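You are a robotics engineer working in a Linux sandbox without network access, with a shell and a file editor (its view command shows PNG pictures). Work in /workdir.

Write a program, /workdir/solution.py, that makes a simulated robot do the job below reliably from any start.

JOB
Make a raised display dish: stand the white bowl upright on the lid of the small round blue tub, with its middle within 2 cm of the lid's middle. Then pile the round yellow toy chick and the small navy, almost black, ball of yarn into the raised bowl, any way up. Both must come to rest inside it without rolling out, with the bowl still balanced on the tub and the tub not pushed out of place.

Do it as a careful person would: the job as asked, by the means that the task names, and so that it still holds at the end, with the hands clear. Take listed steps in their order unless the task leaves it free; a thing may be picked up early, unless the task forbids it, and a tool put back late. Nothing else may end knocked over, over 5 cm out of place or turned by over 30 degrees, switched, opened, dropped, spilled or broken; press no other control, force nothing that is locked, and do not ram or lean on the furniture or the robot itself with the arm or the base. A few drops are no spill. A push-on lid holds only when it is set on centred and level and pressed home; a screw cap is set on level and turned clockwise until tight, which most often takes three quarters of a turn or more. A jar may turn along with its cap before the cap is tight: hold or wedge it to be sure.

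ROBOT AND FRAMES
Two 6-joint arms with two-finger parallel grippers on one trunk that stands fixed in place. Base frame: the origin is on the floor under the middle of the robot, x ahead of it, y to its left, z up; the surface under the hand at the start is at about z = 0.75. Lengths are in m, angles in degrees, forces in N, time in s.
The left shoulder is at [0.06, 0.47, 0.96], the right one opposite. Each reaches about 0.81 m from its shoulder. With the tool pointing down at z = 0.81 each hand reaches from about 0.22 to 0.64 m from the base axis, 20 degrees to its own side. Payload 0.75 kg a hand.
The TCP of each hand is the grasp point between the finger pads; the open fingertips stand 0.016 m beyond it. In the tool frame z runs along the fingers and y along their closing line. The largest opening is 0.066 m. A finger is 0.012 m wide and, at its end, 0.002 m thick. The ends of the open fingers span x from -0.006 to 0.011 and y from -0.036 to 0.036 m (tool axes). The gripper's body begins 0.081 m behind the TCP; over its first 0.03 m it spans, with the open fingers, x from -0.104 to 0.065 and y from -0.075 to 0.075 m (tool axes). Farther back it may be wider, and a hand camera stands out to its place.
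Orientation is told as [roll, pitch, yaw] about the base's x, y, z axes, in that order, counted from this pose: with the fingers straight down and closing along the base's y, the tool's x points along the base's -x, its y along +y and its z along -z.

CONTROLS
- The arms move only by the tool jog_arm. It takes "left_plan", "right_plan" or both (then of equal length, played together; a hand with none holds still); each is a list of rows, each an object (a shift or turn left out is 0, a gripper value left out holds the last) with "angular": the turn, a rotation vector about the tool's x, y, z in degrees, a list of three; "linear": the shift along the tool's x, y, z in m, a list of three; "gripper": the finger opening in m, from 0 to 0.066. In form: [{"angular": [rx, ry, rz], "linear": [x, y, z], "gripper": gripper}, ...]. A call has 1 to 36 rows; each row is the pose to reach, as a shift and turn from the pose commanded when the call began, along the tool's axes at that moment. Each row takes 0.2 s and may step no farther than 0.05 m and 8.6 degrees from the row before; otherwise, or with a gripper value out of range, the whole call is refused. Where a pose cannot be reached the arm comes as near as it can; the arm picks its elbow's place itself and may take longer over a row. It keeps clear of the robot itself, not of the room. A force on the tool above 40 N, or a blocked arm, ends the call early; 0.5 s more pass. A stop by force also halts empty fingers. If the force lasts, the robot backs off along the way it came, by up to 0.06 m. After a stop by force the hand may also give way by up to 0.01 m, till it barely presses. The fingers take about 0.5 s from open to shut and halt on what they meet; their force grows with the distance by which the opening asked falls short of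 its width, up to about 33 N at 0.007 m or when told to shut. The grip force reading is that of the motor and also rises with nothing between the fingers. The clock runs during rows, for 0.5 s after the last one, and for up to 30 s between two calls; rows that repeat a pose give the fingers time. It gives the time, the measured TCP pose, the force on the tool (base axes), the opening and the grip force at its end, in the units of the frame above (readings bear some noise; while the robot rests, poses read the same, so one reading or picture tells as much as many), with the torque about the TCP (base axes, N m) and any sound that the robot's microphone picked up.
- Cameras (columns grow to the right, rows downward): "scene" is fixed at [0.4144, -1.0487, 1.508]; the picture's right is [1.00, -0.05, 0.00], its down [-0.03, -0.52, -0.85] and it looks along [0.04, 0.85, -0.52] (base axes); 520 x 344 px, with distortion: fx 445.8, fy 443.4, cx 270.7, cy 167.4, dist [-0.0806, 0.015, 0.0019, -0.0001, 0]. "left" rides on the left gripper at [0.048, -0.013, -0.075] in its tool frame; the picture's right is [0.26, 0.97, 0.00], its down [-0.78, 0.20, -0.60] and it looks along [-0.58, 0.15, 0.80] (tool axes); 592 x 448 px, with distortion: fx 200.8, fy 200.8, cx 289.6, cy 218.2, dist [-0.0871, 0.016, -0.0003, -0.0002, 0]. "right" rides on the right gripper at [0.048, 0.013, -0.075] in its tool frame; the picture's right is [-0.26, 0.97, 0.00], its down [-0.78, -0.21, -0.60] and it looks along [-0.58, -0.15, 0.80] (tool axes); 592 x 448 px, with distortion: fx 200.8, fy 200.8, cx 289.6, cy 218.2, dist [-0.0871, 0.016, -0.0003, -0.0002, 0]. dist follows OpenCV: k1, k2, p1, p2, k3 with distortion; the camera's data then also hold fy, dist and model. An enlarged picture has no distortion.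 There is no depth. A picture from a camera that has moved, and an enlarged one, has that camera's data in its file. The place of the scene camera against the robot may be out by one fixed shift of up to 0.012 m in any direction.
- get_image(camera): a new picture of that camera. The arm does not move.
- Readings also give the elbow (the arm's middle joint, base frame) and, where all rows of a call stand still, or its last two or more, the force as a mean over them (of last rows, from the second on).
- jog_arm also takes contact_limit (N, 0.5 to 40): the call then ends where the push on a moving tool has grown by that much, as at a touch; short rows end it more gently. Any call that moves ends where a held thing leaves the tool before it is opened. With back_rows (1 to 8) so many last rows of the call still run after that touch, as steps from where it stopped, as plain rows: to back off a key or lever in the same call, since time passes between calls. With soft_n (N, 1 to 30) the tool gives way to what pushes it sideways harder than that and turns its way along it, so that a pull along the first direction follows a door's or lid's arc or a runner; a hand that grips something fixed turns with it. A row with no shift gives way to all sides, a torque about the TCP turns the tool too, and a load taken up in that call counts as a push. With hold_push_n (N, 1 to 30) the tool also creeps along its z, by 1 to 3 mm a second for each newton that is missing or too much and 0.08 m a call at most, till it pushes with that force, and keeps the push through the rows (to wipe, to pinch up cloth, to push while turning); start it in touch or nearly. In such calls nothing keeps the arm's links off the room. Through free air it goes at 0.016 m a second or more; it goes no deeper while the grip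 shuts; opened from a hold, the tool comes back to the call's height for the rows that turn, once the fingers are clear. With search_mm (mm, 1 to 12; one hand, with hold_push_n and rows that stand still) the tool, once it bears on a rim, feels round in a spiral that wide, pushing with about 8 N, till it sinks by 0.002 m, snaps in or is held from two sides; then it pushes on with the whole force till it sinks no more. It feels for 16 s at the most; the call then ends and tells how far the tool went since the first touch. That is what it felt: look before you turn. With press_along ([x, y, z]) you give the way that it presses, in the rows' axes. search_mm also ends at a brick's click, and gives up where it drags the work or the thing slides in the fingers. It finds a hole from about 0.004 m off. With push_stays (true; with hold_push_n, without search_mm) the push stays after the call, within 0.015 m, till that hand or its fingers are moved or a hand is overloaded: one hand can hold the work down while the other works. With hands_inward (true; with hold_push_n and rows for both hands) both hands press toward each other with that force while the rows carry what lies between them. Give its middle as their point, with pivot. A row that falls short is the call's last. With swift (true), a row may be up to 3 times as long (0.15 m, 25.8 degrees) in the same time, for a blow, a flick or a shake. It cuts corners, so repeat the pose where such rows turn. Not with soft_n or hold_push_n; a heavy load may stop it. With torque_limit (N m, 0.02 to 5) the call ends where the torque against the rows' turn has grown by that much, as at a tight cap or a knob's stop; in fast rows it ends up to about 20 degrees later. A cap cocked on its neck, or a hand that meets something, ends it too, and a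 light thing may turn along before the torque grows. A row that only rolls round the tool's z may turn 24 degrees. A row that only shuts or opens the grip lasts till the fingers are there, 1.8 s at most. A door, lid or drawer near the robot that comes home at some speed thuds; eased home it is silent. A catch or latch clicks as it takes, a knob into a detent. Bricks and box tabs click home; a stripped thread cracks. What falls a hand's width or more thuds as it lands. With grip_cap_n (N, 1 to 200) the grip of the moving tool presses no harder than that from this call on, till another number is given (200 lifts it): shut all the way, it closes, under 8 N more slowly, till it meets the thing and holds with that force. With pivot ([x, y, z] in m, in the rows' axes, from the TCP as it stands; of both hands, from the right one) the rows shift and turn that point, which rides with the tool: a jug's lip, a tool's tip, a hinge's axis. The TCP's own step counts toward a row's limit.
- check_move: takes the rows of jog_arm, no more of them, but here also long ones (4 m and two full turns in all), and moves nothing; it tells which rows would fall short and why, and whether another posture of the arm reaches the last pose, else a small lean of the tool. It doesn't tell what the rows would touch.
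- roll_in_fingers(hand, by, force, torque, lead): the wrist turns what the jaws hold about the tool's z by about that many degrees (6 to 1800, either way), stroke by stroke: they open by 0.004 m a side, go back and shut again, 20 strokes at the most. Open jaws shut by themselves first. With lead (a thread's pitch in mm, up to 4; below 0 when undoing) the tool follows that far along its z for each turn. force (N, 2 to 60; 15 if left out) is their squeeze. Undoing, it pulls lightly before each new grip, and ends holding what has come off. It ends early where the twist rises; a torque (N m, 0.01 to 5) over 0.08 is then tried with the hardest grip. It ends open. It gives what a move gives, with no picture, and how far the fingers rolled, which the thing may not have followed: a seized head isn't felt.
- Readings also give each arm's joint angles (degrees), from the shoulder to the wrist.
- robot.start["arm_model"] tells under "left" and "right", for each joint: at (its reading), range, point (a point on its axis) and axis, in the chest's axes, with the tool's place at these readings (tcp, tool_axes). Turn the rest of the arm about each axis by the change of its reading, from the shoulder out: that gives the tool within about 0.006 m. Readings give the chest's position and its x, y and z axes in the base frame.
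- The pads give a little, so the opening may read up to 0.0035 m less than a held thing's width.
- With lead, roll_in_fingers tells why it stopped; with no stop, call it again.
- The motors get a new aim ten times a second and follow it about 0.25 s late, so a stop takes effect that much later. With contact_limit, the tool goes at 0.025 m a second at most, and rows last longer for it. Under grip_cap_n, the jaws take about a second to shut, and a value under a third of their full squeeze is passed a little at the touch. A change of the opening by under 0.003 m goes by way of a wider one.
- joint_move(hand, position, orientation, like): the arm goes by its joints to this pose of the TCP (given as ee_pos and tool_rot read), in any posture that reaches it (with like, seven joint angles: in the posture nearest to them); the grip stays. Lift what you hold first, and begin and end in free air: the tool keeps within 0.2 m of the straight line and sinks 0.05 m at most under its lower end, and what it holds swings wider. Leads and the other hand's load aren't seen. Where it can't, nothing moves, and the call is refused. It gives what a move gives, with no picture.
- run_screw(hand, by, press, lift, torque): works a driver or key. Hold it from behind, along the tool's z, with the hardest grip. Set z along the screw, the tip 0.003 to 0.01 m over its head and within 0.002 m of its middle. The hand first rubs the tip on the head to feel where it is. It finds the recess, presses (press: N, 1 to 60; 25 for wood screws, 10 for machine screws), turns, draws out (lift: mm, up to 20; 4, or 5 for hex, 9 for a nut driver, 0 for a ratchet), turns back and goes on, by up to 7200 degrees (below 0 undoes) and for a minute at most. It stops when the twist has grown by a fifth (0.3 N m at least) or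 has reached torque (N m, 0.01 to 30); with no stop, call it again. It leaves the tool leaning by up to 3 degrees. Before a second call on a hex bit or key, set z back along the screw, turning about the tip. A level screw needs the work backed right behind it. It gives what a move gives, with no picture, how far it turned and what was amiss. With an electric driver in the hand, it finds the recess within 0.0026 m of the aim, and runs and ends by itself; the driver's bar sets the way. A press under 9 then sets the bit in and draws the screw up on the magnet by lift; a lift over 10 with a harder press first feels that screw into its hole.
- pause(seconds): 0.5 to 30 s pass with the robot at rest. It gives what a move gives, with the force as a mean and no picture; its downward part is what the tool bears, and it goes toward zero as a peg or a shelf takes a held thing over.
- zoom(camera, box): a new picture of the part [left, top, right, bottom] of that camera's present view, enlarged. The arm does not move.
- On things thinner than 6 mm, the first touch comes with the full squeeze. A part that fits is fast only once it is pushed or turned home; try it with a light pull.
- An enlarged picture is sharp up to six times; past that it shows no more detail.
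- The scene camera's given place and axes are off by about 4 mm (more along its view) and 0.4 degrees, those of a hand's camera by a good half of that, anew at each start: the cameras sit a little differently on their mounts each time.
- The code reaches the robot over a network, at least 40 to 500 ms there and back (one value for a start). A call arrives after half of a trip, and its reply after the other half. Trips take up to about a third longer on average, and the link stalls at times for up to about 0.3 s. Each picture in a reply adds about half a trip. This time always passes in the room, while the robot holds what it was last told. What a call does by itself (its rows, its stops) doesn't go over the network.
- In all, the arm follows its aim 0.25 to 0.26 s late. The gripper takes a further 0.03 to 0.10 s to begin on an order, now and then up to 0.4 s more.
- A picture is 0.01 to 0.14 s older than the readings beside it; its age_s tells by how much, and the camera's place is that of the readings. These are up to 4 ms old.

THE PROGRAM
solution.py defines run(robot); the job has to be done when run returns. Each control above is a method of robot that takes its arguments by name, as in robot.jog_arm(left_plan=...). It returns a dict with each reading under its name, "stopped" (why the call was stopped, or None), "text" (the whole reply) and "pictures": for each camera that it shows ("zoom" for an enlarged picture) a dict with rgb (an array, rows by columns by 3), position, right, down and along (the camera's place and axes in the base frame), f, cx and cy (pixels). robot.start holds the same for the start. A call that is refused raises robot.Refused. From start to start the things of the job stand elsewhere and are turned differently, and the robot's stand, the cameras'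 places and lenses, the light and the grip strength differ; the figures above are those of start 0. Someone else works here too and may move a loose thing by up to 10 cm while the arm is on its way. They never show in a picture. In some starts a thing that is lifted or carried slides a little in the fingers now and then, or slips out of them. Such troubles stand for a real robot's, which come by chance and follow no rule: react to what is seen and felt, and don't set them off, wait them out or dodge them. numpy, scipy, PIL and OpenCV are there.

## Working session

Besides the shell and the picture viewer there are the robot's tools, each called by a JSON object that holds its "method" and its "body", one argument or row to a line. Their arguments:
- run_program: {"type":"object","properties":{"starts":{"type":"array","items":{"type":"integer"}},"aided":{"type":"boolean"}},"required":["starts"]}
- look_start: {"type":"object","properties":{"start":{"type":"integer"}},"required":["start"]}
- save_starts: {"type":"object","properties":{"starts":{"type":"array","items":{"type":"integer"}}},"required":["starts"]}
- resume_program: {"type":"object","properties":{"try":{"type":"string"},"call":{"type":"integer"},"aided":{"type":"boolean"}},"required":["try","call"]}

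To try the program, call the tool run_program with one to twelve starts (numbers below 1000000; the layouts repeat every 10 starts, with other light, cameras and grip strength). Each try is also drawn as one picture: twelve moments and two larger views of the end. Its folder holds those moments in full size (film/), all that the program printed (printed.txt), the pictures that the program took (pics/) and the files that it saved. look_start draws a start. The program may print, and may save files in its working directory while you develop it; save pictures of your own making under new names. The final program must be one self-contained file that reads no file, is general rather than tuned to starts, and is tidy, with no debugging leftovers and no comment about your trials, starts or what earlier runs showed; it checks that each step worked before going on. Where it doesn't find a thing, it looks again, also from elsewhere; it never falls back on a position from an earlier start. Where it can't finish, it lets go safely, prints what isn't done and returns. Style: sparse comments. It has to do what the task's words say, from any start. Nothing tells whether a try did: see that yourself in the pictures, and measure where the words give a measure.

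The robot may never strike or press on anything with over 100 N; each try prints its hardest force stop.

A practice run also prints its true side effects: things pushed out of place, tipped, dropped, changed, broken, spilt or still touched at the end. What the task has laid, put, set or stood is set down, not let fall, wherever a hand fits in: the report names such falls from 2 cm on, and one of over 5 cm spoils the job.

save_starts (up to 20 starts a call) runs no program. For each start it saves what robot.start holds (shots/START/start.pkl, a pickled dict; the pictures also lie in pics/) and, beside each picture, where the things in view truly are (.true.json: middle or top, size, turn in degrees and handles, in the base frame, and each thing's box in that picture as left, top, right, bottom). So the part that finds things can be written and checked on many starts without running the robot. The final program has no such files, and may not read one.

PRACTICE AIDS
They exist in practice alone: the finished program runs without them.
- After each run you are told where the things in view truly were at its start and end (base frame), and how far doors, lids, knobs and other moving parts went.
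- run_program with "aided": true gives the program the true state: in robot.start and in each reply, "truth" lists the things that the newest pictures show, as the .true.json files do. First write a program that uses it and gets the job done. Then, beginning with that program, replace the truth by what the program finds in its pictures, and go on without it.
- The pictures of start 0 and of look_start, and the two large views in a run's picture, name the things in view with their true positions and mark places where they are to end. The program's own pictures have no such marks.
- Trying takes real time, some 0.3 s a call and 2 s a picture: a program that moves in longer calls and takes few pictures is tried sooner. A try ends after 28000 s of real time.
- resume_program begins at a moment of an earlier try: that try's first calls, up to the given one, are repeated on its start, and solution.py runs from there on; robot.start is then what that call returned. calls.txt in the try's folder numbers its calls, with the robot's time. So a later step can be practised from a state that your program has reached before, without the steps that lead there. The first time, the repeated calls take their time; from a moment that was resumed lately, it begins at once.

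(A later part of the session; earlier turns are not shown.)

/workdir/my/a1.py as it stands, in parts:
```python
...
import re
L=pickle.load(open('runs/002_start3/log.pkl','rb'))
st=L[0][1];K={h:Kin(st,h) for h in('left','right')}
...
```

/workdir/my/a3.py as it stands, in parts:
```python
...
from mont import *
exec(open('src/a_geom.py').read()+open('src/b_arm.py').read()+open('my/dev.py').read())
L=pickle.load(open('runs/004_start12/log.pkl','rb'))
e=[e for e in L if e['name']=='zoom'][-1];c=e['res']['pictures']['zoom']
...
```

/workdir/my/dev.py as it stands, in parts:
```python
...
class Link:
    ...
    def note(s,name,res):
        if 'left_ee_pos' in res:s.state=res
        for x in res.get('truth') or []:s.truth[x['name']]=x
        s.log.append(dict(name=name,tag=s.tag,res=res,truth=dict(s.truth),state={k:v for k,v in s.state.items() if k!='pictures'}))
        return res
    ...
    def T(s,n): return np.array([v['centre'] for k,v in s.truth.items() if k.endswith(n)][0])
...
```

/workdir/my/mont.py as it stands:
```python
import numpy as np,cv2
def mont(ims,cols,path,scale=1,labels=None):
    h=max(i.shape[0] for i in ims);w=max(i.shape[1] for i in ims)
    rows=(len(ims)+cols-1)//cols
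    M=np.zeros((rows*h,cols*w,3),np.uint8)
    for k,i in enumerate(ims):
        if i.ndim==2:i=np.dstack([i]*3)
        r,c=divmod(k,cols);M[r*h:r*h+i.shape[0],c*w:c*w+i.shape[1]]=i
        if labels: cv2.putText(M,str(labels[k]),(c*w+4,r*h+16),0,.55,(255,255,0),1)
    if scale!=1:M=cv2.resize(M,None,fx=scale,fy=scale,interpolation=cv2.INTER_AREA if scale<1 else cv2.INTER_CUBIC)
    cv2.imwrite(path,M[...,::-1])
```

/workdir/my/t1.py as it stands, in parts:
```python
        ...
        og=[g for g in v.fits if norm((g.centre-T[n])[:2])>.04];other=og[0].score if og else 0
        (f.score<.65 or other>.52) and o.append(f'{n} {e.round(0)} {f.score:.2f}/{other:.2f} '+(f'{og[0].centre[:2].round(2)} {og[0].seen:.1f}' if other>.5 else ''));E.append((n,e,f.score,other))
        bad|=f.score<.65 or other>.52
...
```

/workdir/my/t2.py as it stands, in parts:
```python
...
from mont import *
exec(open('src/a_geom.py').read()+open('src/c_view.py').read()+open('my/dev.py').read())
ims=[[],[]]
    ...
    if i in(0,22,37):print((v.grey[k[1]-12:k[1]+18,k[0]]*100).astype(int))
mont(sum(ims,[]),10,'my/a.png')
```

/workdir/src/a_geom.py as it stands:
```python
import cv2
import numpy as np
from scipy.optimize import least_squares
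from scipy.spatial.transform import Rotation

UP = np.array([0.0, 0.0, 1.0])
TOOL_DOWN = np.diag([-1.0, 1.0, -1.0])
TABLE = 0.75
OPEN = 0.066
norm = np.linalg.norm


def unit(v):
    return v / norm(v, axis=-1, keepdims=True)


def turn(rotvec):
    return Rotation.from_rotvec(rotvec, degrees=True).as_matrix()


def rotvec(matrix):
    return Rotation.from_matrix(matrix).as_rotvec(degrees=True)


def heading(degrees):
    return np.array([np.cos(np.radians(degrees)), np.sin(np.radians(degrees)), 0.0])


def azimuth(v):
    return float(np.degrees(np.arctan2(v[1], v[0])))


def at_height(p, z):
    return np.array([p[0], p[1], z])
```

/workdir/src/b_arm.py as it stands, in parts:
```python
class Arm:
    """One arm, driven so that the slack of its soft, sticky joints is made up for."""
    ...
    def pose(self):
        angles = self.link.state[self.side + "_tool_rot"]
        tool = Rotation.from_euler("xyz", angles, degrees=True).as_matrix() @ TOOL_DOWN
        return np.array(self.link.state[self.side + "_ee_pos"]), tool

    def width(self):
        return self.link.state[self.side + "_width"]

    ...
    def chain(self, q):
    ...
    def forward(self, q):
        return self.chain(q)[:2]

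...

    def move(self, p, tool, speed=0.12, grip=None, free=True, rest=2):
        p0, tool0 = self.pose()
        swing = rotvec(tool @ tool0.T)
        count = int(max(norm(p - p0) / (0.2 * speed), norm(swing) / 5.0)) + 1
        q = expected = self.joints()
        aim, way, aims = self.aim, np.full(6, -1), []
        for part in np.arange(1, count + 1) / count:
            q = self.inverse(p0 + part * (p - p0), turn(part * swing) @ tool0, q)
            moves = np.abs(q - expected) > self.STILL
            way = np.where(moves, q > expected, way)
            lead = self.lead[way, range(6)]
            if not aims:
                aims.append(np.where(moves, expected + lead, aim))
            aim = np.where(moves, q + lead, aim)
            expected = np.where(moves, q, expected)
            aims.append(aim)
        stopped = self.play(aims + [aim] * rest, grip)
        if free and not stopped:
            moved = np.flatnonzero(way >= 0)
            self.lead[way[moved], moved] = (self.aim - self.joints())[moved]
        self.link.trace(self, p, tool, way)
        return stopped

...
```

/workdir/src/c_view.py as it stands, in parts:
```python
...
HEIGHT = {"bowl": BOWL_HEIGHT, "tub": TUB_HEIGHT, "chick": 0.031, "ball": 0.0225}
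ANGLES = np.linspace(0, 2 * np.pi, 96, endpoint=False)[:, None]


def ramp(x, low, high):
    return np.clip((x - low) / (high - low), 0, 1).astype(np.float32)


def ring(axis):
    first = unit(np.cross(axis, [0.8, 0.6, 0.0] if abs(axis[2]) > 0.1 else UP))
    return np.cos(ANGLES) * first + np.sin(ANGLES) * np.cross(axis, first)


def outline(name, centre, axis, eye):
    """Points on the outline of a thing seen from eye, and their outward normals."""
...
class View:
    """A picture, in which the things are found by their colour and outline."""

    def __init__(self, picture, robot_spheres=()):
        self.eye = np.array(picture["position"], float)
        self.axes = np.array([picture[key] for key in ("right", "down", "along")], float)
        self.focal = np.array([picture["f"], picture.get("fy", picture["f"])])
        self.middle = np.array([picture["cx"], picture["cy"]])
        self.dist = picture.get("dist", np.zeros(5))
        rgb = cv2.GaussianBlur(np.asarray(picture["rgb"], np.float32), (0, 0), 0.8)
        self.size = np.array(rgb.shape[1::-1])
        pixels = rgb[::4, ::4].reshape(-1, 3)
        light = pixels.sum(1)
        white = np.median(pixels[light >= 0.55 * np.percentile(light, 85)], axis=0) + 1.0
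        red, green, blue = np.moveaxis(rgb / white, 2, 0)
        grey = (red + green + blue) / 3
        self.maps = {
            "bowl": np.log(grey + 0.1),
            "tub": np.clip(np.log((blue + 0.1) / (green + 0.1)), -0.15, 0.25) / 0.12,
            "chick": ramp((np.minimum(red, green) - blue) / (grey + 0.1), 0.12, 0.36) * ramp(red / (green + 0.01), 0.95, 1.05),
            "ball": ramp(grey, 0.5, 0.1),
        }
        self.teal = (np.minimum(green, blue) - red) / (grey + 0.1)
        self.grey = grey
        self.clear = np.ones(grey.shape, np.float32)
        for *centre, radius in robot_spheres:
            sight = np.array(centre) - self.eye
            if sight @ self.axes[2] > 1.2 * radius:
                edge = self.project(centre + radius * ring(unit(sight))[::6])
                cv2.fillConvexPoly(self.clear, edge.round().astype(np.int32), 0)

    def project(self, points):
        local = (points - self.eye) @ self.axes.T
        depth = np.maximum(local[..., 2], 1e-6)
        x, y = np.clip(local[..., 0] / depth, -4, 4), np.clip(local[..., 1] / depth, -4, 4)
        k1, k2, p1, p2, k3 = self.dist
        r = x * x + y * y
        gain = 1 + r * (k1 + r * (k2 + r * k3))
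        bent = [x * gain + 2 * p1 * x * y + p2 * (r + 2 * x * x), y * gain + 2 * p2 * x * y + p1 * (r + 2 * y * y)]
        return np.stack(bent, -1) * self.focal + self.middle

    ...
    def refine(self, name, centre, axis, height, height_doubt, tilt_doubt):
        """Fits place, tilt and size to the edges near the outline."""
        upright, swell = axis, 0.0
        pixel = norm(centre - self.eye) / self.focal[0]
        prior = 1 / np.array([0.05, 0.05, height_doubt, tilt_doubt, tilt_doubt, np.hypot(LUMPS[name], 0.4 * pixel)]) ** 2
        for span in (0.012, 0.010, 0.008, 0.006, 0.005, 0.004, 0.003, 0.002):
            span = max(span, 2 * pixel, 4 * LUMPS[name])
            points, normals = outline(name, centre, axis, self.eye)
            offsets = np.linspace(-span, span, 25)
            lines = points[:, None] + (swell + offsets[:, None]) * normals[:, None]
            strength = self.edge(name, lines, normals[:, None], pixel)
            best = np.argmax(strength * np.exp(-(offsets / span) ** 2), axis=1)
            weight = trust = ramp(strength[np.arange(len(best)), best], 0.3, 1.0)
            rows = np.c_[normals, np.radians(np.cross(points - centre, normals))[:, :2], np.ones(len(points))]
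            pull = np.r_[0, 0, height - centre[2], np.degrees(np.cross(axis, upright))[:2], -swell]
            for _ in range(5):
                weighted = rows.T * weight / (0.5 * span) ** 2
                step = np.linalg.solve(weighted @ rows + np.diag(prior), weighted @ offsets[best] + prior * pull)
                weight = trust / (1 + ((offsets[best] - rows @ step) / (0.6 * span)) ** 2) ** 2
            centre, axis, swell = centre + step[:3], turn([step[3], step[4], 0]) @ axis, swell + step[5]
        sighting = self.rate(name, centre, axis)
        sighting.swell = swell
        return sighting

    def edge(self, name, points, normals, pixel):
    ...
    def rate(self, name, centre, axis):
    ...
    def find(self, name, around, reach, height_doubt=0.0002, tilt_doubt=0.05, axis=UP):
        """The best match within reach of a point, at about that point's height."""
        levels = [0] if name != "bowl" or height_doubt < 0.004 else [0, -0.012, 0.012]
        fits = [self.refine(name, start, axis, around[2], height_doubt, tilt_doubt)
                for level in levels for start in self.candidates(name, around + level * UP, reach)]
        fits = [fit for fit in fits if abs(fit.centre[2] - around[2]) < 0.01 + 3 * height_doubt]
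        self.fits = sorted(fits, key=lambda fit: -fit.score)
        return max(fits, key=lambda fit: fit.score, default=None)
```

```bash
cd /workdir; python3 - <<'E'
s=open('src/b_arm.py').read()
s='''def loft(sections, step=0.006):
    """Points on the skin of a solid given as rectangles (x0, x1, y0, y1, z)."""
    points = []
    for first, second in zip(sections, sections[1:]):
        for x0, x1, y0, y1, z in np.linspace(first, second, int(abs(first[4] - second[4]) / step) + 2):
            points += [(x, y, z) for x in np.linspace(x0, x1, int((x1 - x0) / (2 * step)) + 2)
                       for y in np.linspace(y0, y1, int((y1 - y0) / (2 * step)) + 2) if x in (x0, x1) or y in (y0, y1)]
    return np.array(points)


FINGER = loft([(-0.003, 0.009, 0.0, 0.002, 0.016), (-0.021, 0.021, 0.005, 0.023, -0.034),
               (-0.026, 0.030, 0.006, 0.026, -0.048), (-0.018, 0.024, 0.007, 0.027, -0.072)])
RAIL = loft([(-0.02, 0.022, -0.075, 0.075, -0.072), (-0.035, 0.033, -0.075, 0.075, -0.1)], 0.012)
WRIST = loft([(-0.036, 0.025, -0.035, 0.035, -0.1), (-0.036, 0.036, -0.036, 0.036, -0.23)], 0.02)
BRACKET = loft([(-0.105, -0.035, -0.026, 0.026, -0.094), (-0.115, -0.035, -0.026, 0.026, -0.14)], 0.015)
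CAMERA = loft([(0.042, 0.066, 0.003, 0.027, -0.068), (0.042, 0.066, 0.003, 0.027, -0.093)])
STAR = unit(np.array([(x, y, z) for x in (-1, 0, 1) for y in (-1, 0, 1) for z in (-1, 0, 1) if x or y or z], float))


'''+s
s=s.replace('''    def move(self, p''','''    def hand_parts(self, width):
        finger = FINGER + [0, width / 2, 0]
        return [finger, finger * [1, -1, 1], RAIL, WRIST, BRACKET, CAMERA * [1, -1 if self.side == "left" else 1, 1]]

    def solids(self, camera):
        """Convex pieces that cover what this arm hides from a camera."""
        p, tool = self.pose()
        parts = [p + part @ tool.T for part in self.hand_parts(self.width())]
        if camera == self.side:
            return [(part, 0.003) for part in parts[:2]]
        joints = self.chain(self.joints())[2]
        return [(part, 0.008) for part in parts] + [(joints[[1, 2]], 0.06), (joints[[2, 4]], 0.04)]

    def move(self, p''')
open('src/b_arm.py','w').write(s)
s=open('src/c_view.py').read()
a=s.index('        for *centre, radius in robot_spheres');b=s.index('    def project(')
s=s[:a]+'''        for points, margin in solids:
            points = (points[:, None] + margin * STAR).reshape(-1, 3)
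            points = points[unit(points - self.eye) @ self.axes[2] > 0.35]
            if len(points):
                cv2.fillConvexPoly(self.clear, cv2.convexHull(self.project(points).round().astype(np.int32)), 0)

'''+s[b:]
s=s.replace('robot_spheres=()','solids=()')
open('src/c_view.py','w').write(s)
E
cat > my/off.py <<'E'
import sys,json,glob,time;sys.path.insert(0,'my')
from mont import *
exec(open('src/a_geom.py').read()+open('src/b_arm.py').read()+open('src/c_view.py').read()+open('my/dev.py').read())
class Rb:pass
def setup(start):
    rb=Rb();rb.start=start;x=Rb();x.robot=rb;x.state=start
    return x,{h:Arm(x,h) for h in('left','right')}
def draw(v,pic,found):
    a=pic['rgb'].copy();a[...,2]=np.where(v.clear<.5,np.minimum(a[...,2].astype(int)+50,255),a[...,2])
    for n,f in found.items():
        U=v.project(outline(n,f.centre,f.axis,v.eye)[0])
        for q in U[::3]:cv2.circle(a,q.round().astype(int),1,(255,0,0),-1)
        cv2.putText(a,f'{f.score:.2f}',v.project(f.centre).astype(int).clip(10,560),0,.6,(0,255,0),2)
    return a
def true_point(truth,n):
    t=[v for k,v in truth.items() if k.endswith(n)][0];c=np.array(t['centre'])
    return c+UP*{'bowl':.0293,'tub':.038,'chick':.007,'ball':0.0005}[n]
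E
cat > my/a4.py <<'E'
from off import *
ims=[]
for run in('runs/003_start4','runs/002_start3','runs/004_start12'):
    L=pickle.load(open(run+'/log.pkl','rb'))
    if isinstance(L[0],tuple):
        M=[];st=None
        for t,r in L:
            st=r if 'left_ee_pos' in r else st
            M.append(dict(res=r,state=st,truth={x['name']:x for x in L[0][1]['truth']}))
        L=M
    x,A=setup(L[0]['res'])
    for h in A:
        obs=[]
        for e in L:
            pic=e['res'].get('pictures',{}).get(h)
            if pic is None:continue
            x.state=e['state'];v=View(pic,A['left'].solids(h)+A['right'].solids(h));F={}
            for n in HEIGHT:
                P=true_point(e['truth'],n)
                if norm(P-v.eye)>.45:continue
                f=v.find(n,P,.05,.015,4 if n in('bowl','tub') else .05)
                if f and f.score>.5 and f.seen>.6:F[n]=f;obs.append((A[h].joints(),n,P,f,v.eye))
            ims.append(draw(v,pic,F))
        def res(d,show=False):
            r=[]
            for q,n,P,f,eye in obs:
                p0,R0=A[h].forward(q);p1,R1=A[h].forward(q+d[:6])
                Q=p0+R0@(R1.T@(P-p1)-d[6:]/1000);s=unit(f.centre-eye)
                lat=(Q-eye)-s*(s@(Q-eye));rng=norm(f.centre-eye)/norm(Q-eye)-1
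                r+=[*(lat/.0015),rng/.04]
                if show:print('   ',n,'raw',((f.centre-P)*1000).round(0),'lat',(lat*1000).round(1),'rng%.1f%%'%(rng*100),'swell%.1f'%(f.swell*1000),'tcp',((p1-p0)*1000).round(0),rotvec(R1@R0.T).round(1),np.degrees(R1@R0.T@f.axis)[:2].round(1) if n=='bowl' else '')
            return np.r_[r,d[:3]/1,d[3:6]/3,d[6:]/1.5]
        if obs:
            o=least_squares(res,np.zeros(9));print(run,h,o.x.round(1));res(o.x,True)
mont(ims[:15],5,'my/a.png',.55)
E
PYTHONPATH=my python3 my/a4.py
```

```text
Traceback (most recent call last):
  File "/workdir/my/a4.py", line 1, in <module>
    from off import *
  File "/workdir/my/off.py", line 2, in <module>
    from mont import *
  File "/workdir/my/mont.py", line 1, in <module>
    import numpy as np,cv2
ModuleNotFoundError: No module named 'cv2'
```

View /workdir/my/a.png

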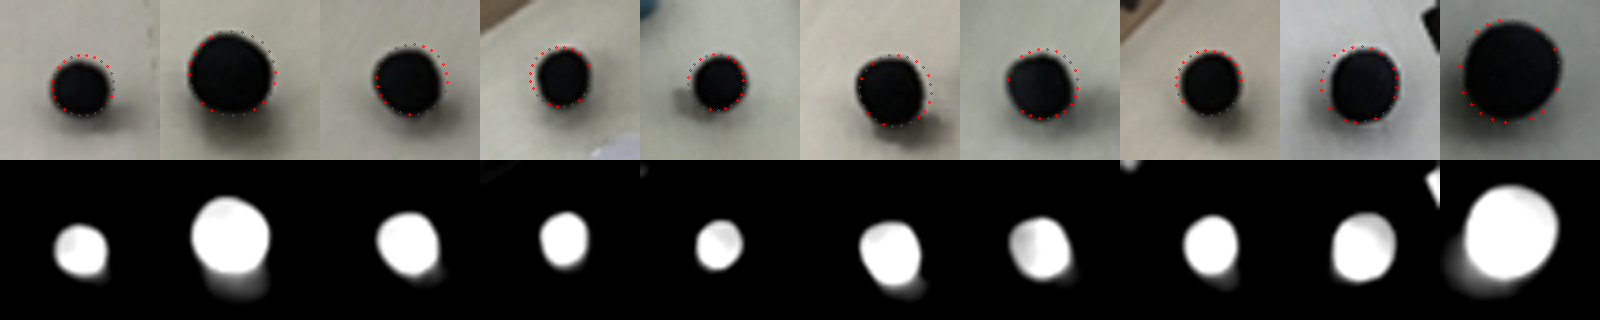

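```bash
cd /workdir; python3 my/a4.py
```

```text
runs/003_start4 left [ 0.9  0.2 -0.8 -3.2  1.8 -0.7 -3.1 -0.8 -0.4]
    chick raw [-28. -29.   8.] lat [2.5 0.3 1.1] rng-7.3% swell0.4 tcp [1. 5. 3.] [ 3.  -1.7 -1.7] 
    ball raw [-14. -21.   2.] lat [-1.1  0.2  0. ] rng-2.7% swell0.3 tcp [1. 5. 3.] [ 3.  -1.7 -1.7] 
    chick raw [-18. -24.  12.] lat [1.1 0.2 0.3] rng-8.0% swell0.5 tcp [1. 5. 3.] [ 3.2 -1.1 -2.1] 
    ball raw [ -6. -18.   3.] lat [-1.9 -1.3  0.1] rng-2.1% swell0.4 tcp [1. 5. 3.] [ 3.2 -1.1 -2.1] 
    chick raw [-16. -21.   8.] lat [1.4 0.1 0.4] rng-8.6% swell0.2 tcp [0. 4. 3.] [ 3.1 -0.9 -2.7] 
    chick raw [-27. -11.   5.] lat [0.8 0.6 0.9] rng-9.2% swell0.1 tcp [2. 2. 3.] [ 3.1 -1.5 -2.8] 
    ball raw [-9. -8.  1.] lat [-0.8  0.1 -0.2] rng-2.8% swell0.1 tcp [2. 2. 3.] [ 3.1 -1.5 -2.8] 
    chick raw [-24.  -1.   5.] lat [0.1 0.6 0.3] rng-9.2% swell0.1 tcp [-1. -1.  0.] [ 3.  -1.3 -3.3] 
    ball raw [-5. -2.  4.] lat [-0.7  0.  -0.3] rng-3.4% swell0.3 tcp [-1. -1.  0.] [ 3.  -1.3 -3.3] 
    chick raw [-15. -14.   9.] lat [ 0.8 -0.   0.2] rng-8.3% swell0.2 tcp [1. 4. 3.] [ 3.1 -0.8 -2.7] 
    ball raw [ -2. -12.   2.] lat [-1.6 -1.8  0.5] rng-2.1% swell0.2 tcp [1. 4. 3.] [ 3.1 -0.8 -2.7] 
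    tub raw [22. -5. 12.] lat [ 1.   0.8 -1.4] rng1.2% swell0.5 tcp [-4.  3. -1.] [ 2.7 -0.2 -3.7] 
    ball raw [ 8. -8.  2.] lat [-1.3 -1.9  1.5] rng-1.2% swell0.2 tcp [-4.  3. -1.] [ 2.7 -0.2 -3.7] 
runs/003_start4 right [-0.2 -0.6  0.2  1.4  0.3  5.8  0.   0.1 -0.2]
    bowl raw [8. 2. 5.] lat [-0.2 -0.5  0. ] rng-2.5% swell0.1 tcp [-4.  1.  3.] [ 1.   0.8 -6.2] [-0.5  0.1]
    bowl raw [19. -1.  3.] lat [ 0.6 -0.5  0.4] rng-2.4% swell0.1 tcp [-3.  0.  4.] [ 1.   0.9 -6.1] [-0.7  0.6]
    bowl raw [20.  1. 11.] lat [-1.4  2.2 -2. ] rng-6.0% swell0.2 tcp [-3.  1.  4.] [ 1.   0.9 -6.2] [-5.5  1. ]
    tub raw [ -9. -11.   8.] lat [-0.3  1.8  0.7] rng-8.0% swell0.2 tcp [-3.  1.  4.] [ 1.   0.9 -6.2] 
    bowl raw [16.  5.  4.] lat [ 1.  -2.4  2.3] rng-1.4% swell0.1 tcp [-3. -1.  2.] [ 2.7  1.3 -6.3] [-1.1 -1.6]
    bowl raw [ 9. -2.  1.] lat [-0.5 -0.9 -0.3] rng-2.2% swell0.0 tcp [-1.  1.  5.] [ 1.6  3.5 -5.7] [-0.1  0.7]
    bowl raw [-7. -6. -5.] lat [0.5 0.4 0.4] rng-2.0% swell-0.0 tcp [-1. -0.  3.] [ 3.3  2.5 -6. ] [-0.7 -0.7]
runs/002_start3 left [ 0.4  0.  -0.6 -1.5  1.5  0.4 -0.9 -0.3  0.1]
    tub raw [-5. -7.  5.] lat [-0.2 -0.4  0.1] rng-2.2% swell0.5 tcp [-0.  4.  3.] [ 1.5 -0.7  0.2] 
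    ball raw [ -5. -13.  -3.] lat [0.7 1.8 0.6] rng-1.0% swell-0.5 tcp [-0.  4.  3.] [ 1.5 -0.7  0.2] 
    chick raw [-1. -7. 11.] lat [-0.7 -1.8 -0.2] rng-5.2% swell0.4 tcp [-2.  3.  3.] [1.7 0.1 0. ] 
    chick raw [-3. -5.  5.] lat [0.9 0.2 0.3] rng-5.5% swell0.1 tcp [-1.  2.  3.] [ 1.6  0.1 -0.4] 
runs/002_start3 right [-0.6 -0.2 -0.7  0.4  2.7 -4.  -0.5 -0.   0.3]
    bowl raw [ 7. 12.  1.] lat [ 0.1 -0.5  0.1] rng-2.4% swell0.0 tcp [-3. -7.  6.] [-0.8  1.6  3.4] [0.7 1.3]
    tub raw [19.  5.  4.] lat [-0.5  0.1 -0.1] rng-2.3% swell0.5 tcp [-3. -7.  6.] [-0.8  1.6  3.4] 
    bowl raw [ 7. 10. -0.] lat [ 0.3 -0.6  0. ] rng-2.4% swell-0.0 tcp [-3. -6.  6.] [-0.7  1.7  3.4] [0.6 1.7]
    tub raw [19.  4.  2.] lat [-0.1  0.3  0.2] rng-2.2% swell0.4 tcp [-3. -6.  6.] [-0.7  1.7  3.4] 
    bowl raw [ 6. -8. -3.] lat [0.1 0.4 0.3] rng-2.6% swell-0.0 tcp [-3.  0.  6.] [ 1.  -0.5  4. ] [-1.1 -0.4]
    tub raw [ 24.  -1. -13.] lat [ 0.2 -0.2 -0.2] rng1.2% swell0.0 tcp [-3.  0.  6.] [ 1.  -0.5  4. ] 
    bowl raw [ 6. -8. -5.] lat [0.1 0.4 0.3] rng-2.2% swell-0.1 tcp [-2.  1.  6.] [ 1.2 -0.7  3.9] [-1.4 -0.6]
    tub raw [ 22.  -6. -13.] lat [-0.1  0.2  0.3] rng0.0% swell-0.0 tcp [-2.  1.  6.] [ 1.2 -0.7  3.9] 
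    tub raw [ 23.  -4. -12.] lat [ 0.2 -0.2 -0.3] rng0.4% swell0.0 tcp [-3.  1.  6.] [ 1.1 -0.6  4. ] 
runs/004_start12 left [ 1.  -1.1  1.6 -1.4 -3.2  1.8  0.7  0.3 -1.1]
    tub raw [-18.   8.  -9.] lat [0.8 0.3 0.7] rng-2.5% swell-0.2 tcp [ 0. -6.  1.] [-1.4 -2.8  0.8] 
    ball raw [-12.  11.  -4.] lat [-1.1 -1.2 -0.5] rng-1.0% swell-0.7 tcp [ 0. -6.  1.] [-1.4 -2.8  0.8] 
    tub raw [-7.  4. -5.] lat [-0.6 -0.  -0.8] rng-2.4% swell0.0 tcp [-0. -3.  3.] [-0.  -2.3  1.1] 
    chick raw [-18.  -2.   1.] lat [0.5 0.7 0.6] rng-8.0% swell0.0 tcp [-0. -3.  3.] [-0.  -2.3  1.1] 
    ball raw [-4.  8.  3.] lat [-0.9 -0.2  0.1] rng-4.2% swell0.2 tcp [-0. -3.  3.] [-0.  -2.3  1.1] 
    chick raw [-19.  -1.   1.] lat [0.5 0.7 0.7] rng-8.2% swell0.0 tcp [-0. -3.  3.] [-0.1 -2.3  1.1] 
    ball raw [-4.  8.  4.] lat [-0.8 -0.1  0. ] rng-4.4% swell0.2 tcp [-0. -3.  3.] [-0.1 -2.3  1.1] 
    tub raw [-6.  4. -7.] lat [ 0.5 -0.1  0.4] rng-2.0% swell0.2 tcp [-0. -3.  3.] [-0.1 -2.3  1.1] 
    ball raw [-2.  8.  4.] lat [-0.7 -0.1  0.3] rng-4.6% swell0.3 tcp [-0. -3.  3.] [-0.1 -2.3  1.1] 
    chick raw [-20.  -7.   3.] lat [0.4 1.4 1. ] rng-8.3% swell0.1 tcp [-0. -3.  3.] [-0.  -2.3  1.1] 
    ball raw [-4.  5.  2.] lat [-1.1 -0.2 -0.2] rng-2.7% swell0.1 tcp [-0. -3.  3.] [-0.  -2.3  1.1] 
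runs/004_start12 right [-1.2  0.1 -0.2  0.9  0.9  0.2 -0.3 -0.1 -0. ]
    bowl raw [-1. 10. 12.] lat [ 0.1 -0.1  0.1] rng-2.3% swell0.5 tcp [ 1. -5.  0.] [ 0.2  1.2 -1.3] [-1.6 -0.2]
    bowl raw [-26.  16.   5.] lat [-0.   0.4 -0.3] rng-7.8% swell-0.3 tcp [ 2. -7. -1.] [-0.3  0.6 -2.4] [-0.5 -0.6]
    bowl raw [ 3. 17. -5.] lat [ 0.  -0.5  0.3] rng3.8% swell-0.2 tcp [ 7. -7.  2.] [ 0.4 -0.7 -2.4] [-0.8  0.5]
```

View /workdir/my/a.png

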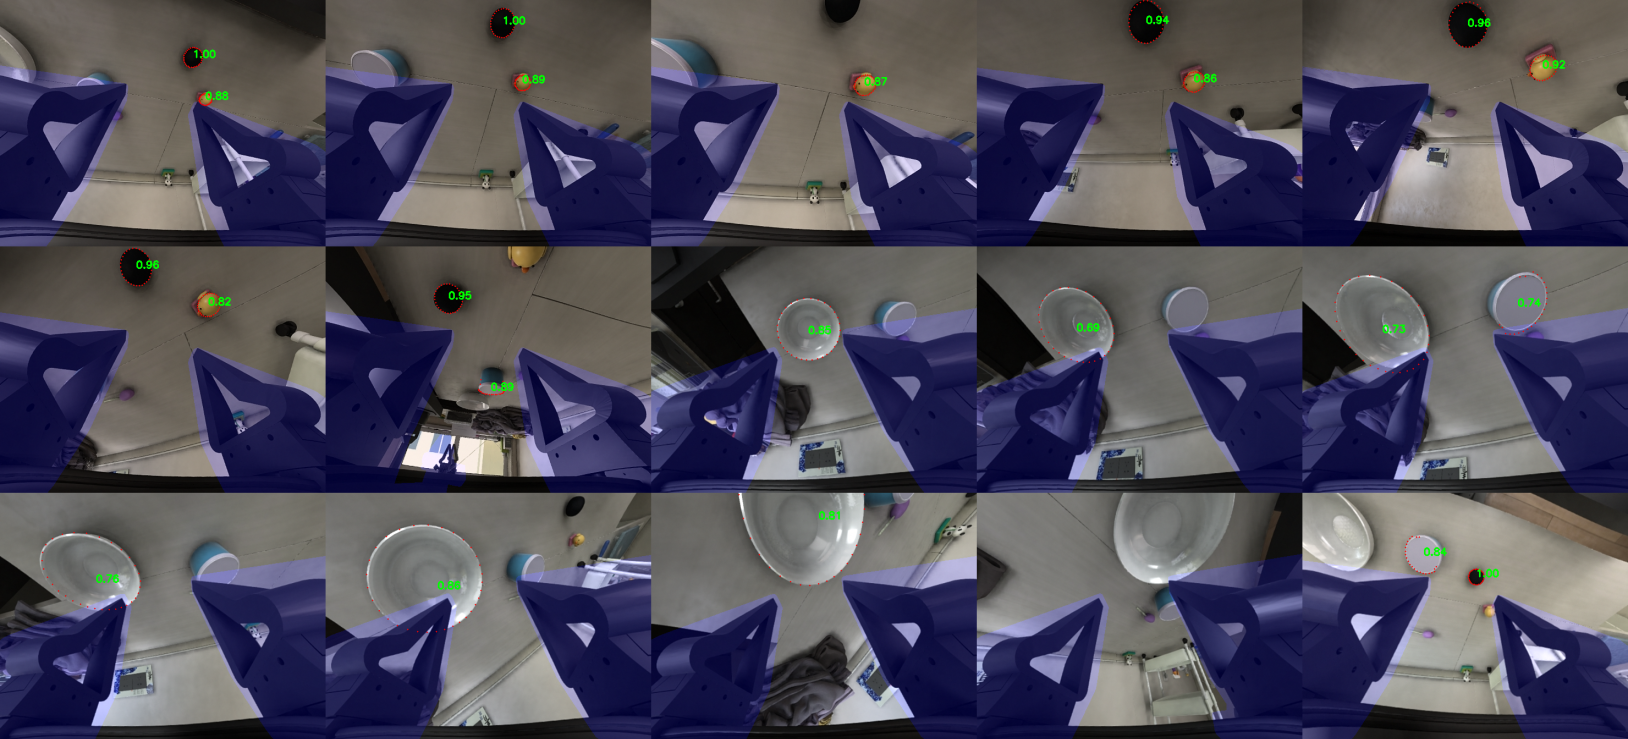

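```bash
cd /workdir; cat > src/a_geom.py <<'E'
"""Stands the bowl on the tub's lid, then lays the chick and the ball of yarn into it."""
import itertools

import cv2
import numpy as np
from scipy.spatial.transform import Rotation

UP = np.array([0.0, 0.0, 1.0])
TOOL_DOWN = np.diag([-1.0, 1.0, -1.0])
OPEN = 0.066
TABLE = 0.75

RIM_RADIUS, BOWL_FLOOR, WALL_LEAN = 0.085, 0.008, 18.0
BOWL_WALL = np.array([(0.0, 0.005), (0.034, 0.005), (0.055, 0.014), (0.066, 0.021), (0.073, 0.029), (0.083, 0.058)])
TUB_RADIUS, LID_RADIUS = 0.040, 0.0435
RADIUS = {"chick": 0.019, "ball": 0.0236}
LUMPS = {"bowl": 0.001, "tub": 0.0007, "chick": 0.0005, "ball": 0.0015}
# Each thing's place is the middle of its rim, lid or body, this high over its foot.
HEIGHT = {"tub": 0.068, "bowl": 0.060, "chick": 0.030, "ball": 0.0225}
LID = TABLE + HEIGHT["tub"]

norm = np.linalg.norm


class Setback(Exception):
    """A step did not work."""


def unit(v):
    return v / norm(v, axis=-1, keepdims=True)


def turn(vector):
    return Rotation.from_rotvec(vector, degrees=True).as_matrix()


def rotvec(matrix):
    return Rotation.from_matrix(matrix).as_rotvec(degrees=True)


def heading(degrees):
    return np.array([np.cos(np.radians(degrees)), np.sin(np.radians(degrees)), 0.0])


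def azimuth(v):
    return float(np.degrees(np.arctan2(v[1], v[0])))


def at_height(p, z):
    return np.array([p[0], p[1], z])


def apart(p, q):
    return norm((p - q)[..., :2], axis=-1)


def ramp(x, low, high):
    return np.clip((x - low) / (high - low), 0, 1).astype(np.float32)


def aimed(bearing, lean, roll):
    """Tool axes with the fingers leaning from straight down toward a bearing."""
    return turn(bearing * UP) @ turn([0, -lean, 0]) @ TOOL_DOWN @ turn(roll * UP)


E
cat > src/b_arm.py <<'E'
def loft(sections, step=0.006):
    """Points on the skin of a solid given as rectangles (x0, x1, y0, y1, z)."""
    points = []
    for first, second in zip(sections, sections[1:]):
        for x0, x1, y0, y1, z in np.linspace(first, second, int(abs(first[4] - second[4]) / step) + 2):
            xs, ys = (np.linspace(a, b, int((b - a) / (2 * step)) + 2) for a, b in ((x0, x1), (y0, y1)))
            points += [(x, y, z) for x in xs for y in ys if x in (x0, x1) or y in (y0, y1)]
    return np.array(points)


FINGER = loft([(-0.003, 0.009, 0.0, 0.002, 0.016), (-0.021, 0.021, 0.005, 0.023, -0.034),
               (-0.026, 0.030, 0.006, 0.026, -0.048), (-0.018, 0.024, 0.007, 0.027, -0.072)])
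RAIL = loft([(-0.02, 0.022, -0.075, 0.075, -0.072), (-0.035, 0.033, -0.075, 0.075, -0.1)], 0.01)
WRIST = loft([(-0.036, 0.025, -0.035, 0.035, -0.1), (-0.036, 0.036, -0.036, 0.036, -0.23)], 0.03)
BRACKET = loft([(-0.105, -0.035, -0.026, 0.026, -0.094), (-0.115, -0.035, -0.026, 0.026, -0.14)], 0.02)
CAMERA = loft([(0.042, 0.066, 0.003, 0.027, -0.068), (0.042, 0.066, 0.003, 0.027, -0.093)])


class Link:
    """The robot and its newest readings."""

    def __init__(self, robot):
        self.robot, self.state = robot, robot.start

    def call(self, control, **arguments):
        try:
            reply = getattr(self.robot, control)(**arguments)
        except self.robot.Refused as refusal:
            raise Setback(f"{control} was refused: {refusal}") from refusal
        if "left_ee_pos" in reply:
            self.state = reply
        return reply


class Arm:
    """One arm, driven so as to make up for the offsets and the slack of its joints."""

    JOINTS = [0, 1, 3, 4, 5, 6]
    STILL = np.array([0.05, 0.06, 0.08, 0.2, 0.15, 0.3])
    HAND, REACH = 0.2, 0.594

    def __init__(self, link, side):
        self.link, self.side = link, side
        self.sign = 1 if side == "left" else -1
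        model = link.state["arm_model"][side]
        chest, origin = np.array(link.state["chest axes"]), np.array(link.state["chest position"])
        self.home = np.array(model["at"])[self.JOINTS]
        self.limits = np.array(model["range"])[self.JOINTS] + [3, -3]
        self.points = np.array(model["point"])[self.JOINTS] @ chest + origin
        self.axes = unit(np.array(model["axis"])[self.JOINTS] @ chest)
        self.home_tcp = np.array(model["tcp"]) @ chest + origin
        self.home_tool = turn(rotvec((np.array(model["tool_axes"]) @ chest).T))
        self.shoulder = self.points[1]
        self.offset = np.zeros(6)
        self.aim = self.reading()
        # How far each joint's aim has to lead it, turning down (row 0) and up (row 1).
        self.lead = np.array([[-0.15, -1.3, -0.5, -0.4, -0.25, -0.3], [0.2, 0.75, 0.4, 0.3, 0.25, 0.4]])

    def reading(self):
        state = self.link.state
        coarse = np.array(state[self.side + "_joint angles"])[self.JOINTS]
        tool = Rotation.from_euler("xyz", state[self.side + "_tool_rot"], degrees=True).as_matrix() @ TOOL_DOWN
        fine = self.inverse(np.array(state[self.side + "_ee_pos"]), tool, coarse)
        return coarse if fine is None or np.abs(fine - coarse).max() > 0.3 else fine

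    def joints(self):
        return self.reading() + self.offset

    def pose(self):
        return self.forward(self.joints())

    def width(self):
        return self.link.state[self.side + "_width"]

    def chain(self, q):
        rot, shift, points, axes = np.eye(3), np.zeros(3), [], []
        for step, point, axis in zip(turn(self.axes * (q - self.home)[:, None]), self.points, self.axes):
            points.append(rot @ point + shift)
            axes.append(rot @ axis)
            shift = shift + rot @ (point - step @ point)
            rot = rot @ step
        return rot @ self.home_tcp + shift, rot @ self.home_tool, np.array(points), np.array(axes)

    def forward(self, q):
        return self.chain(q)[:2]

    def inverse(self, p, tool, seed):
        q = np.array(seed, float)
        for _ in range(40):
            tcp, rot, points, axes = self.chain(q)
            error = np.r_[p - tcp, np.radians(rotvec(tool @ rot.T))]
            if np.abs(error).max() < 1e-5:
                return q
            jacobian = np.radians(np.vstack([np.cross(axes, tcp - points).T, axes.T]))
            step = np.linalg.solve(jacobian.T @ jacobian + 1e-9 * np.eye(6), jacobian.T @ error)
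            q += step * min(1.0, 20.0 / np.abs(step).max())
        return None

    def allowed(self, q):
        return q is not None and np.all((q > self.limits[:, 0]) & (q < self.limits[:, 1])) and q[4] > 10

    def stretch(self, p, tool):
        """How far the wrist is from the shoulder; endless where the arm would be folded up."""
        wrist = p - self.HAND * tool[:, 2]
        return norm(wrist - self.shoulder) if apart(wrist, self.shoulder) > 0.19 else np.inf

    def posture(self, p, tool):
        """Joint angles for a pose, with elbow and wrist up, or None."""
        swing = azimuth(p - self.HAND * tool[:, 2] - self.shoulder) - azimuth(self.points[4] - self.shoulder)
        seed = np.array([self.home[0] + swing * self.axes[0, 2], 15, 90, 0, 65, 0])
        _, rot, _, axes = self.chain(seed)
        seed[5] = rotvec(tool @ rot.T) @ axes[5]
        q = self.inverse(p, tool, seed)
        if q is not None:
            q[5] = (q[5] + 180) % 360 - 180
        return q if self.allowed(q) else None

    def hand_parts(self, width):
        finger = FINGER + [0, width / 2, 0]
        return [finger, finger * [1, -1, 1], RAIL, WRIST, BRACKET, CAMERA * [1, -self.sign, 1]]

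    def solids(self, camera):
        """Convex pieces, with margins, that cover what this arm hides from a camera."""
        p, tool, joints, _ = self.chain(self.joints())
        parts = [p + part @ tool.T for part in self.hand_parts(self.width())]
        if camera == self.side:
            return [(part, 0.002) for part in parts[:2]]
        return [(part, 0.006) for part in parts] + [(joints[[1, 2]], 0.06), (joints[[2, 4]], 0.04)]

    def route(self, p, tool, speed):
        """Joint angles row by row: along the straight line if the arm can keep to it."""
        path = [self.joints()]
        p0, tool0 = self.forward(path[0])
        swing = rotvec(tool @ tool0.T)

        def eased(rows):
            return (1 - np.cos(np.linspace(0, np.pi, int(1.3 * rows) + 2)[1:])) / 2

        for part in eased(max(norm(p - p0) / 0.2, norm(swing) / 50) / speed):
            path.append(self.inverse(p0 + part * (p - p0), turn(part * swing) @ tool0, path[-1]))
            if not self.allowed(path[-1]) or np.abs(path[-1] - path[-2]).max() > 20:
                goal = self.posture(p, tool)
                if goal is None:
                    raise Setback(f"a pose is out of the {self.side} arm's reach")
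                rows = max(norm(p - p0) / 0.2, np.abs(goal - path[0]).max() / 50) / speed
                return path[0] + np.r_[0, eased(rows)][:, None] * (goal - path[0])
        return np.array(path)

    def move(self, p, tool=None, speed=0.15, touching=False):
        path = self.route(p, self.pose()[1] if tool is None else tool, speed) - self.offset
        expected, aim, way, aims = path[0], self.aim, np.full(6, -1), []
        for q in path[1:]:
            moves = np.abs(q - expected) > self.STILL
            way = np.where(moves, q > expected, way)
            aim = np.where(moves, q + self.lead[way, range(6)], aim)
            expected = np.where(moves, q, expected)
            aims.append(aim)
        self.play(aims + [aim, aim])
        if not touching:
            moved = np.flatnonzero(way >= 0)
            self.lead[way[moved], moved] += 0.8 * (expected - self.reading())[moved]

    def settle(self, p, tool, speed=0.08, within=0.002):
        for _ in range(3):
            self.move(p, tool, speed)
            if norm(self.pose()[0] - p) < within:
                return

    def play(self, aims):
        path = [self.aim]
        for aim in aims:
            (p0, tool0), (p, tool) = self.forward(path[-1]), self.forward(aim)
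            parts = int(max(norm(p - p0) / 0.045, norm(rotvec(tool0.T @ tool)) / 7.0)) + 1
            path += list(np.linspace(path[-1], aim, parts + 1)[1:])
        for first in range(1, len(path), 36):
            p0, tool0 = self.forward(self.aim)
            rows = [{"linear": (tool0.T @ (p - p0)).tolist(), "angular": rotvec(tool0.T @ tool).tolist()}
                    for p, tool in map(self.forward, path[first:first + 36])]
            self.aim = path[first:first + 36][-1]
            self.jog(rows)

    def jog(self, rows):
        stopped = self.link.call("jog_arm", **{self.side + "_plan": rows})["stopped"]
        if stopped:
            self.aim = self.reading()
            raise Setback(f"the {self.side} arm was stopped: {stopped}")

    def fingers(self, width, rows=1):
        widths = np.clip(np.linspace(self.width(), width, rows + 1)[1:], 0, OPEN)
        self.jog([{"gripper": float(w)} for w in (*widths, width)])


E
python3 - <<'E'
s=open('src/c_view.py').read()
s='''ANGLES = np.linspace(0, 2 * np.pi, 96, endpoint=False)[:, None]
STAR = unit(np.array([way for way in itertools.product((-1.0, 0.0, 1.0), repeat=3) if any(way)]))


'''+s[s.index('def ring('):]
s=s.replace('''        sighting = self.rate(name, centre, axis)
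        sighting.swell = swell
        return sighting
''','''        return self.rate(name, centre, axis)
''')
a=s.index('        fits = [fit for fit in fits if abs')
s=s[:a]+'''        fits = [fit for fit in fits if fit.score > 0.5 and fit.seen > 0.3 and apart(fit.centre, around) < reach + 0.01
                and abs(fit.centre[2] - around[2]) < 0.01 + 3 * height_doubt]
        return max(fits, key=lambda fit: fit.score, default=None)


'''
open('src/c_view.py','w').write(s)
E
cat > src/d_world.py <<'E'
class World:
    """A Kalman filter over the places of the things and the errors of joints and cameras."""

    SLOT = {"left": slice(0, 9), "right": slice(9, 18), "scene": slice(18, 24),
            "tub": slice(24, 27), "bowl": slice(27, 30), "chick": slice(30, 33), "ball": slice(33, 36)}
    ARM_DOUBT = np.array([0.9, 0.9, 1.3, 2.5, 2.5, 4.0, 0.0015, 0.0015, 0.0015])
    ARM_DRIFT = np.array([0.08, 0.1, 0.15, 0.4, 0.4, 0.6, 0, 0, 0])

    def __init__(self, link, arms):
        self.link, self.arms = link, arms
        self.mean = np.zeros(36)
        self.cov = np.diag(np.r_[self.ARM_DOUBT, self.ARM_DOUBT, [0.006] * 3, [0.3] * 3, [1.0] * 12] ** 2)
        self.known = set()
        self.bowl_axis = UP
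        self.last_joints = {side: arm.reading() for side, arm in arms.items()}
        self.scene = link.state["pictures"]["scene"]
        for side, arm in arms.items():
            # The joints' errors nearly cancel at the fingertips.
            self.update(self.camera_rows(side, arm.pose()[0])[0], np.zeros(3), 0.006 ** 2 * np.eye(3))

    def __getitem__(self, name):
        return self.mean[self.SLOT[name]].copy()

    def assume(self, name, centre, doubt, height_doubt):
        slot = self.SLOT[name]
        self.mean[slot] = centre
        self.cov[slot, :] = self.cov[:, slot] = 0
        self.cov[slot, slot] = np.diag([doubt, doubt, height_doubt]) ** 2
        self.known.add(name)

    def drift(self, side, amount):
        self.cov[self.SLOT[side], self.SLOT[side]] += np.diag(amount * self.ARM_DRIFT) ** 2

    def camera_rows(self, camera, point):
        """How a camera's errors shift and turn what it sees at a point."""
        shift, spin = np.zeros((3, 36)), np.zeros((3, 36))
        if camera == "scene":
            axes = np.radians(np.eye(3))
            shift[:, self.SLOT[camera]] = np.c_[np.eye(3), np.cross(axes, point - self.scene["position"]).T]
            spin[:, self.SLOT[camera]] = np.c_[np.zeros((3, 3)), axes]
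        else:
            _, tool, points, axes = self.arms[camera].chain(self.arms[camera].joints())
            shift[:, self.SLOT[camera]] = np.c_[np.radians(np.cross(axes, point - points)).T, tool]
            spin[:, self.SLOT[camera]] = np.c_[np.radians(axes).T, np.zeros((3, 3))]
        return -shift, -spin

    def update(self, rows, surprise, noise, gate=np.inf):
        spread = np.linalg.inv(rows @ self.cov @ rows.T + noise)
        if surprise @ spread @ surprise > gate:
            return False
        gain = self.cov @ rows.T @ spread
        keep = np.eye(36) - gain @ rows
        self.mean = self.mean + gain @ surprise
        self.cov = keep @ self.cov @ keep.T + gain @ noise @ gain.T
        for side, arm in self.arms.items():
            arm.offset = self[side][:6]
        return True

    def view(self, camera, picture):
        error, eye = self[camera], np.array(picture["position"])
        if camera == "scene":
            spin, eye = turn(error[3:]), eye + error[:3]
        else:
            arm = self.arms[camera]
            self.drift(camera, np.clip(np.abs(arm.reading() - self.last_joints[camera]).max() / 25, 0.2, 1.5))
            self.last_joints[camera] = arm.reading()
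            (p0, tool0), (p, tool) = arm.forward(arm.reading()), arm.pose()
            spin = tool @ tool0.T
            eye = p + spin @ (eye - p0) + tool @ error[6:]
        picture = {**picture, "position": eye, **{key: spin @ picture[key] for key in ("right", "down", "along")}}
        view = View(picture, [solid for arm in self.arms.values() for solid in arm.solids(camera)])
        view.camera, view.belief = camera, self.mean.copy()
        return view

    def look(self, camera):
        return self.view(camera, self.link.call("get_image", camera=camera)["pictures"][camera])

    def close_up(self, point, half=0.12):
        whole = View(self.scene)
        middle, half = whole.project(point), half * whole.focal[0] / norm(point - whole.eye)
        low, high = (np.clip(middle + sign * half, 0, whole.size).astype(int) for sign in (-1, 1))
        if np.any(high - low < 20):
            return self.look("scene")
        reply = self.link.call("zoom", camera="scene", box=[*low.tolist(), *high.tolist()])
        return self.view("scene", reply["pictures"]["zoom"])

    def absorb(self, view, name, sighting, level=True):
        """Takes a sighting in, unless it is too far from where the thing was."""
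        shift, spin = self.camera_rows(view.camera, sighting.centre)
        rows = shift.copy()
        rows[:, self.SLOT[name]] = np.eye(3)
        learnt = self.mean - view.belief
        sight, distance = unit(sighting.centre - view.eye), norm(sighting.centre - view.eye)
        across = norm([0.0008, LUMPS[name], 0.4 * distance / view.focal[0]]) / sighting.seen
        along = distance * (0.3 if view.camera == "scene" else 0.02 if name == "bowl" else 0.05) / sighting.seen
        noise = across ** 2 * np.eye(3) + along ** 2 * np.outer(sight, sight)
        if not self.update(rows, sighting.centre - self[name] - shift @ learnt, noise, gate=20):
            return False
        if name == "bowl" and level and view.camera != "scene":
            surprise = np.cross(UP, sighting.axis) - spin @ (self.mean - view.belief)
            self.update(spin[:2], surprise[:2], (0.035 / sighting.seen) ** 2 * np.eye(2), gate=9)
        return True

    def sight(self, view, name, reach, tilt_doubt=2.0):
        """Looks for a thing near where it is believed to be."""
        rows = self.camera_rows(view.camera, self[name])[0]
        around = self[name] + rows @ (self.mean - view.belief)
        rows[:, self.SLOT[name]] = np.eye(3)
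        doubt = np.sqrt(np.diag(rows @ self.cov @ rows.T))
        tilt_doubt = tilt_doubt if name == "bowl" else 0.05
        axis = self.bowl_axis if name == "bowl" else UP
        height_doubt = doubt[2] if view.camera == "scene" else 0.004 + 2 * doubt[2]
        return view.find(name, around, reach + min(0.05, 2 * doubt[:2].max()), height_doubt, tilt_doubt, axis)

    def confirm(self, view, names):
        """Those of the things that the view shows in their places."""
        confirmed = set()
        for name in HEIGHT:
            if name in names and name in self.known:
                sighting = self.sight(view, name, 0.015)
                if sighting and sighting.seen > 0.45 and self.absorb(view, name, sighting):
                    confirmed.add(name)
        return confirmed

    def follow(self, view, name, reach=0.12):
        """Finds a thing that may have moved; tells how far it has, or None if it is not seen."""
        sighting = self.sight(view, name, reach)
        if sighting is None:
            return None
        if self.absorb(view, name, sighting):
            return 0.0
        before = self[name]
        self.assume(name, before, 0.2, np.sqrt(self.cov[self.SLOT[name], self.SLOT[name]][2, 2]))
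        return apart(before, self[name]) if self.absorb(view, name, sighting) else None

    def clearance(self, points, without=()):
        """The least distance of the points (last but one axis) from table, robot stand and things."""
        gaps = [points[..., 2] - TABLE + 0.008, np.maximum(points[..., 0] - 0.19, points[..., 2] - 0.84)]
        for name in self.known.difference(without):
            out, up = apart(points, self[name]), points[..., 2] - self[name][2]
            if name == "tub":
                gaps.append(np.maximum(out - LID_RADIUS, up))
            elif name == "bowl":
                local = np.stack([out, up + HEIGHT["bowl"]], -1)
                for a, b in zip(BOWL_WALL, BOWL_WALL[1:]):
                    part = np.clip((local - a) @ (b - a) / norm(b - a) ** 2, 0, 1)
                    gaps.append(norm(local - a - part[..., None] * (b - a), axis=-1) - 0.003)
            else:
                gaps.append(np.hypot(out, np.maximum(up, 0)) - RADIUS[name] - 0.003)
        return np.min(gaps, axis=(0, -1))


E
cat > src/e_job.py <<'E'
TOYS = ("chick", "ball")
MIDDLE = np.array([0.47, 0.0, TABLE])
PAD = np.array([0.002, 0.0, 0.001])
RIM_BITE = 0.014
TRAVEL_HEIGHT = 0.96
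UNDONE = {"bowl": "the bowl is not centred on the tub's lid", "chick": "the chick is not in the raised bowl",
          "ball": "the ball of yarn is not in the raised bowl"}


class Job:
    def __init__(self, robot):
        self.link = Link(robot)
        self.arms = {side: Arm(self.link, side) for side in ("left", "right")}
        self.world = World(self.link, self.arms)
        self.handled = set()
        self.held = None

    # Finding out how things stand

    def spot(self, view, name):
        """Searches a whole view for a thing, on the table and where the job puts it."""
        world = self.world
        doubts = (0.0002, 0.05) if view.camera == "scene" else (0.012, 2.0 if name == "bowl" else 0.05)
        options = [(view.find(name, MIDDLE + HEIGHT[name] * UP, 0.6, *doubts), TABLE)]
        if name == "bowl" and "tub" in world.known:
            options = [option for option in options if option[0] and apart(option[0].centre, world["tub"]) > 0.11]
            options.append((view.find(name, world["tub"] + HEIGHT[name] * UP, 0.045, *doubts), LID))
        elif name in TOYS and self.raised("bowl"):
            inside = view.find(name, at_height(world["bowl"], LID + BOWL_FLOOR + HEIGHT[name]), 0.055, *doubts)
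            options = [(inside, LID + BOWL_FLOOR)] if inside else options
        options = [option for option in options if option[0] and option[0].centre[0] > 0.2]
        if not options:
            return False
        sighting, foot = max(options, key=lambda option: option[0].score)
        same_level = name in world.known and abs(world[name][2] - HEIGHT[name] - foot) < 0.02
        if same_level and world.absorb(view, name, sighting):
            return True
        may_lie_over = name in TOYS and name in self.handled
        world.assume(name, at_height(sighting.centre, foot + HEIGHT[name]), 0.2, 0.007 if may_lie_over else 0.001)
        return world.absorb(view, name, sighting)

    def search(self, name):
        """Looks from the scene camera with the arms out of the way, then from the hands."""
        for arm in self.arms.values():
            self.park(arm)
        if self.spot(self.world.look("scene"), name):
            return True
        places = [self.world[name]] if name in self.world.known else []
        for place in places + [np.array([x, y, TABLE]) for y in (0.22, 0.01, -0.25) for x in (0.36, 0.56)]:
            arm = self.arms["left" if place[1] > -0.03 else "right"]
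            if self.spot(self.peer(arm, place), name):
                return True
        self.world.known.discard(name)
        return False

    def peer(self, arm, place):
        """A view of a place from an empty hand, from as steeply above as it can get."""
        bearing = azimuth(place - arm.shoulder)
        for lean, back in ((0, 0.0), (15, 0.05), (25, 0.1), (35, 0.15), (45, 0.22), (50, 0.32)):
            p, tool = at_height(place, 1.0) - back * heading(bearing), aimed(bearing, lean, 0)
            if arm.stretch(p, tool) < arm.REACH and arm.posture(p, tool) is not None and norm(p[:2]) < 0.54:
                self.travel(arm, p, tool)
                break
        return self.world.look(arm.side)

    def raised(self, name):
        return name in self.world.known and self.world[name][2] - HEIGHT[name] > LID - 0.02

    def done(self, name):
        if name == "bowl":
            return self.raised(name) and apart(self.world[name], self.world["tub"]) < 0.014
        return self.raised("bowl") and self.raised(name) and apart(self.world[name], self.world["bowl"]) < 0.065

    # Getting about

    def rise(self, arm, height=TRAVEL_HEIGHT):
        p, tool = arm.pose()
        if p[2] < height - 0.015:
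            arm.move(*self.overhead(arm, at_height(p, height), tool))

    @staticmethod
    def overhead(arm, p, tool):
        """The pose, leaning farther out if that is needed to reach it."""
        outward = np.cross(unit(at_height(p - arm.shoulder, 0)), UP)
        for lean in range(0, 50, 3):
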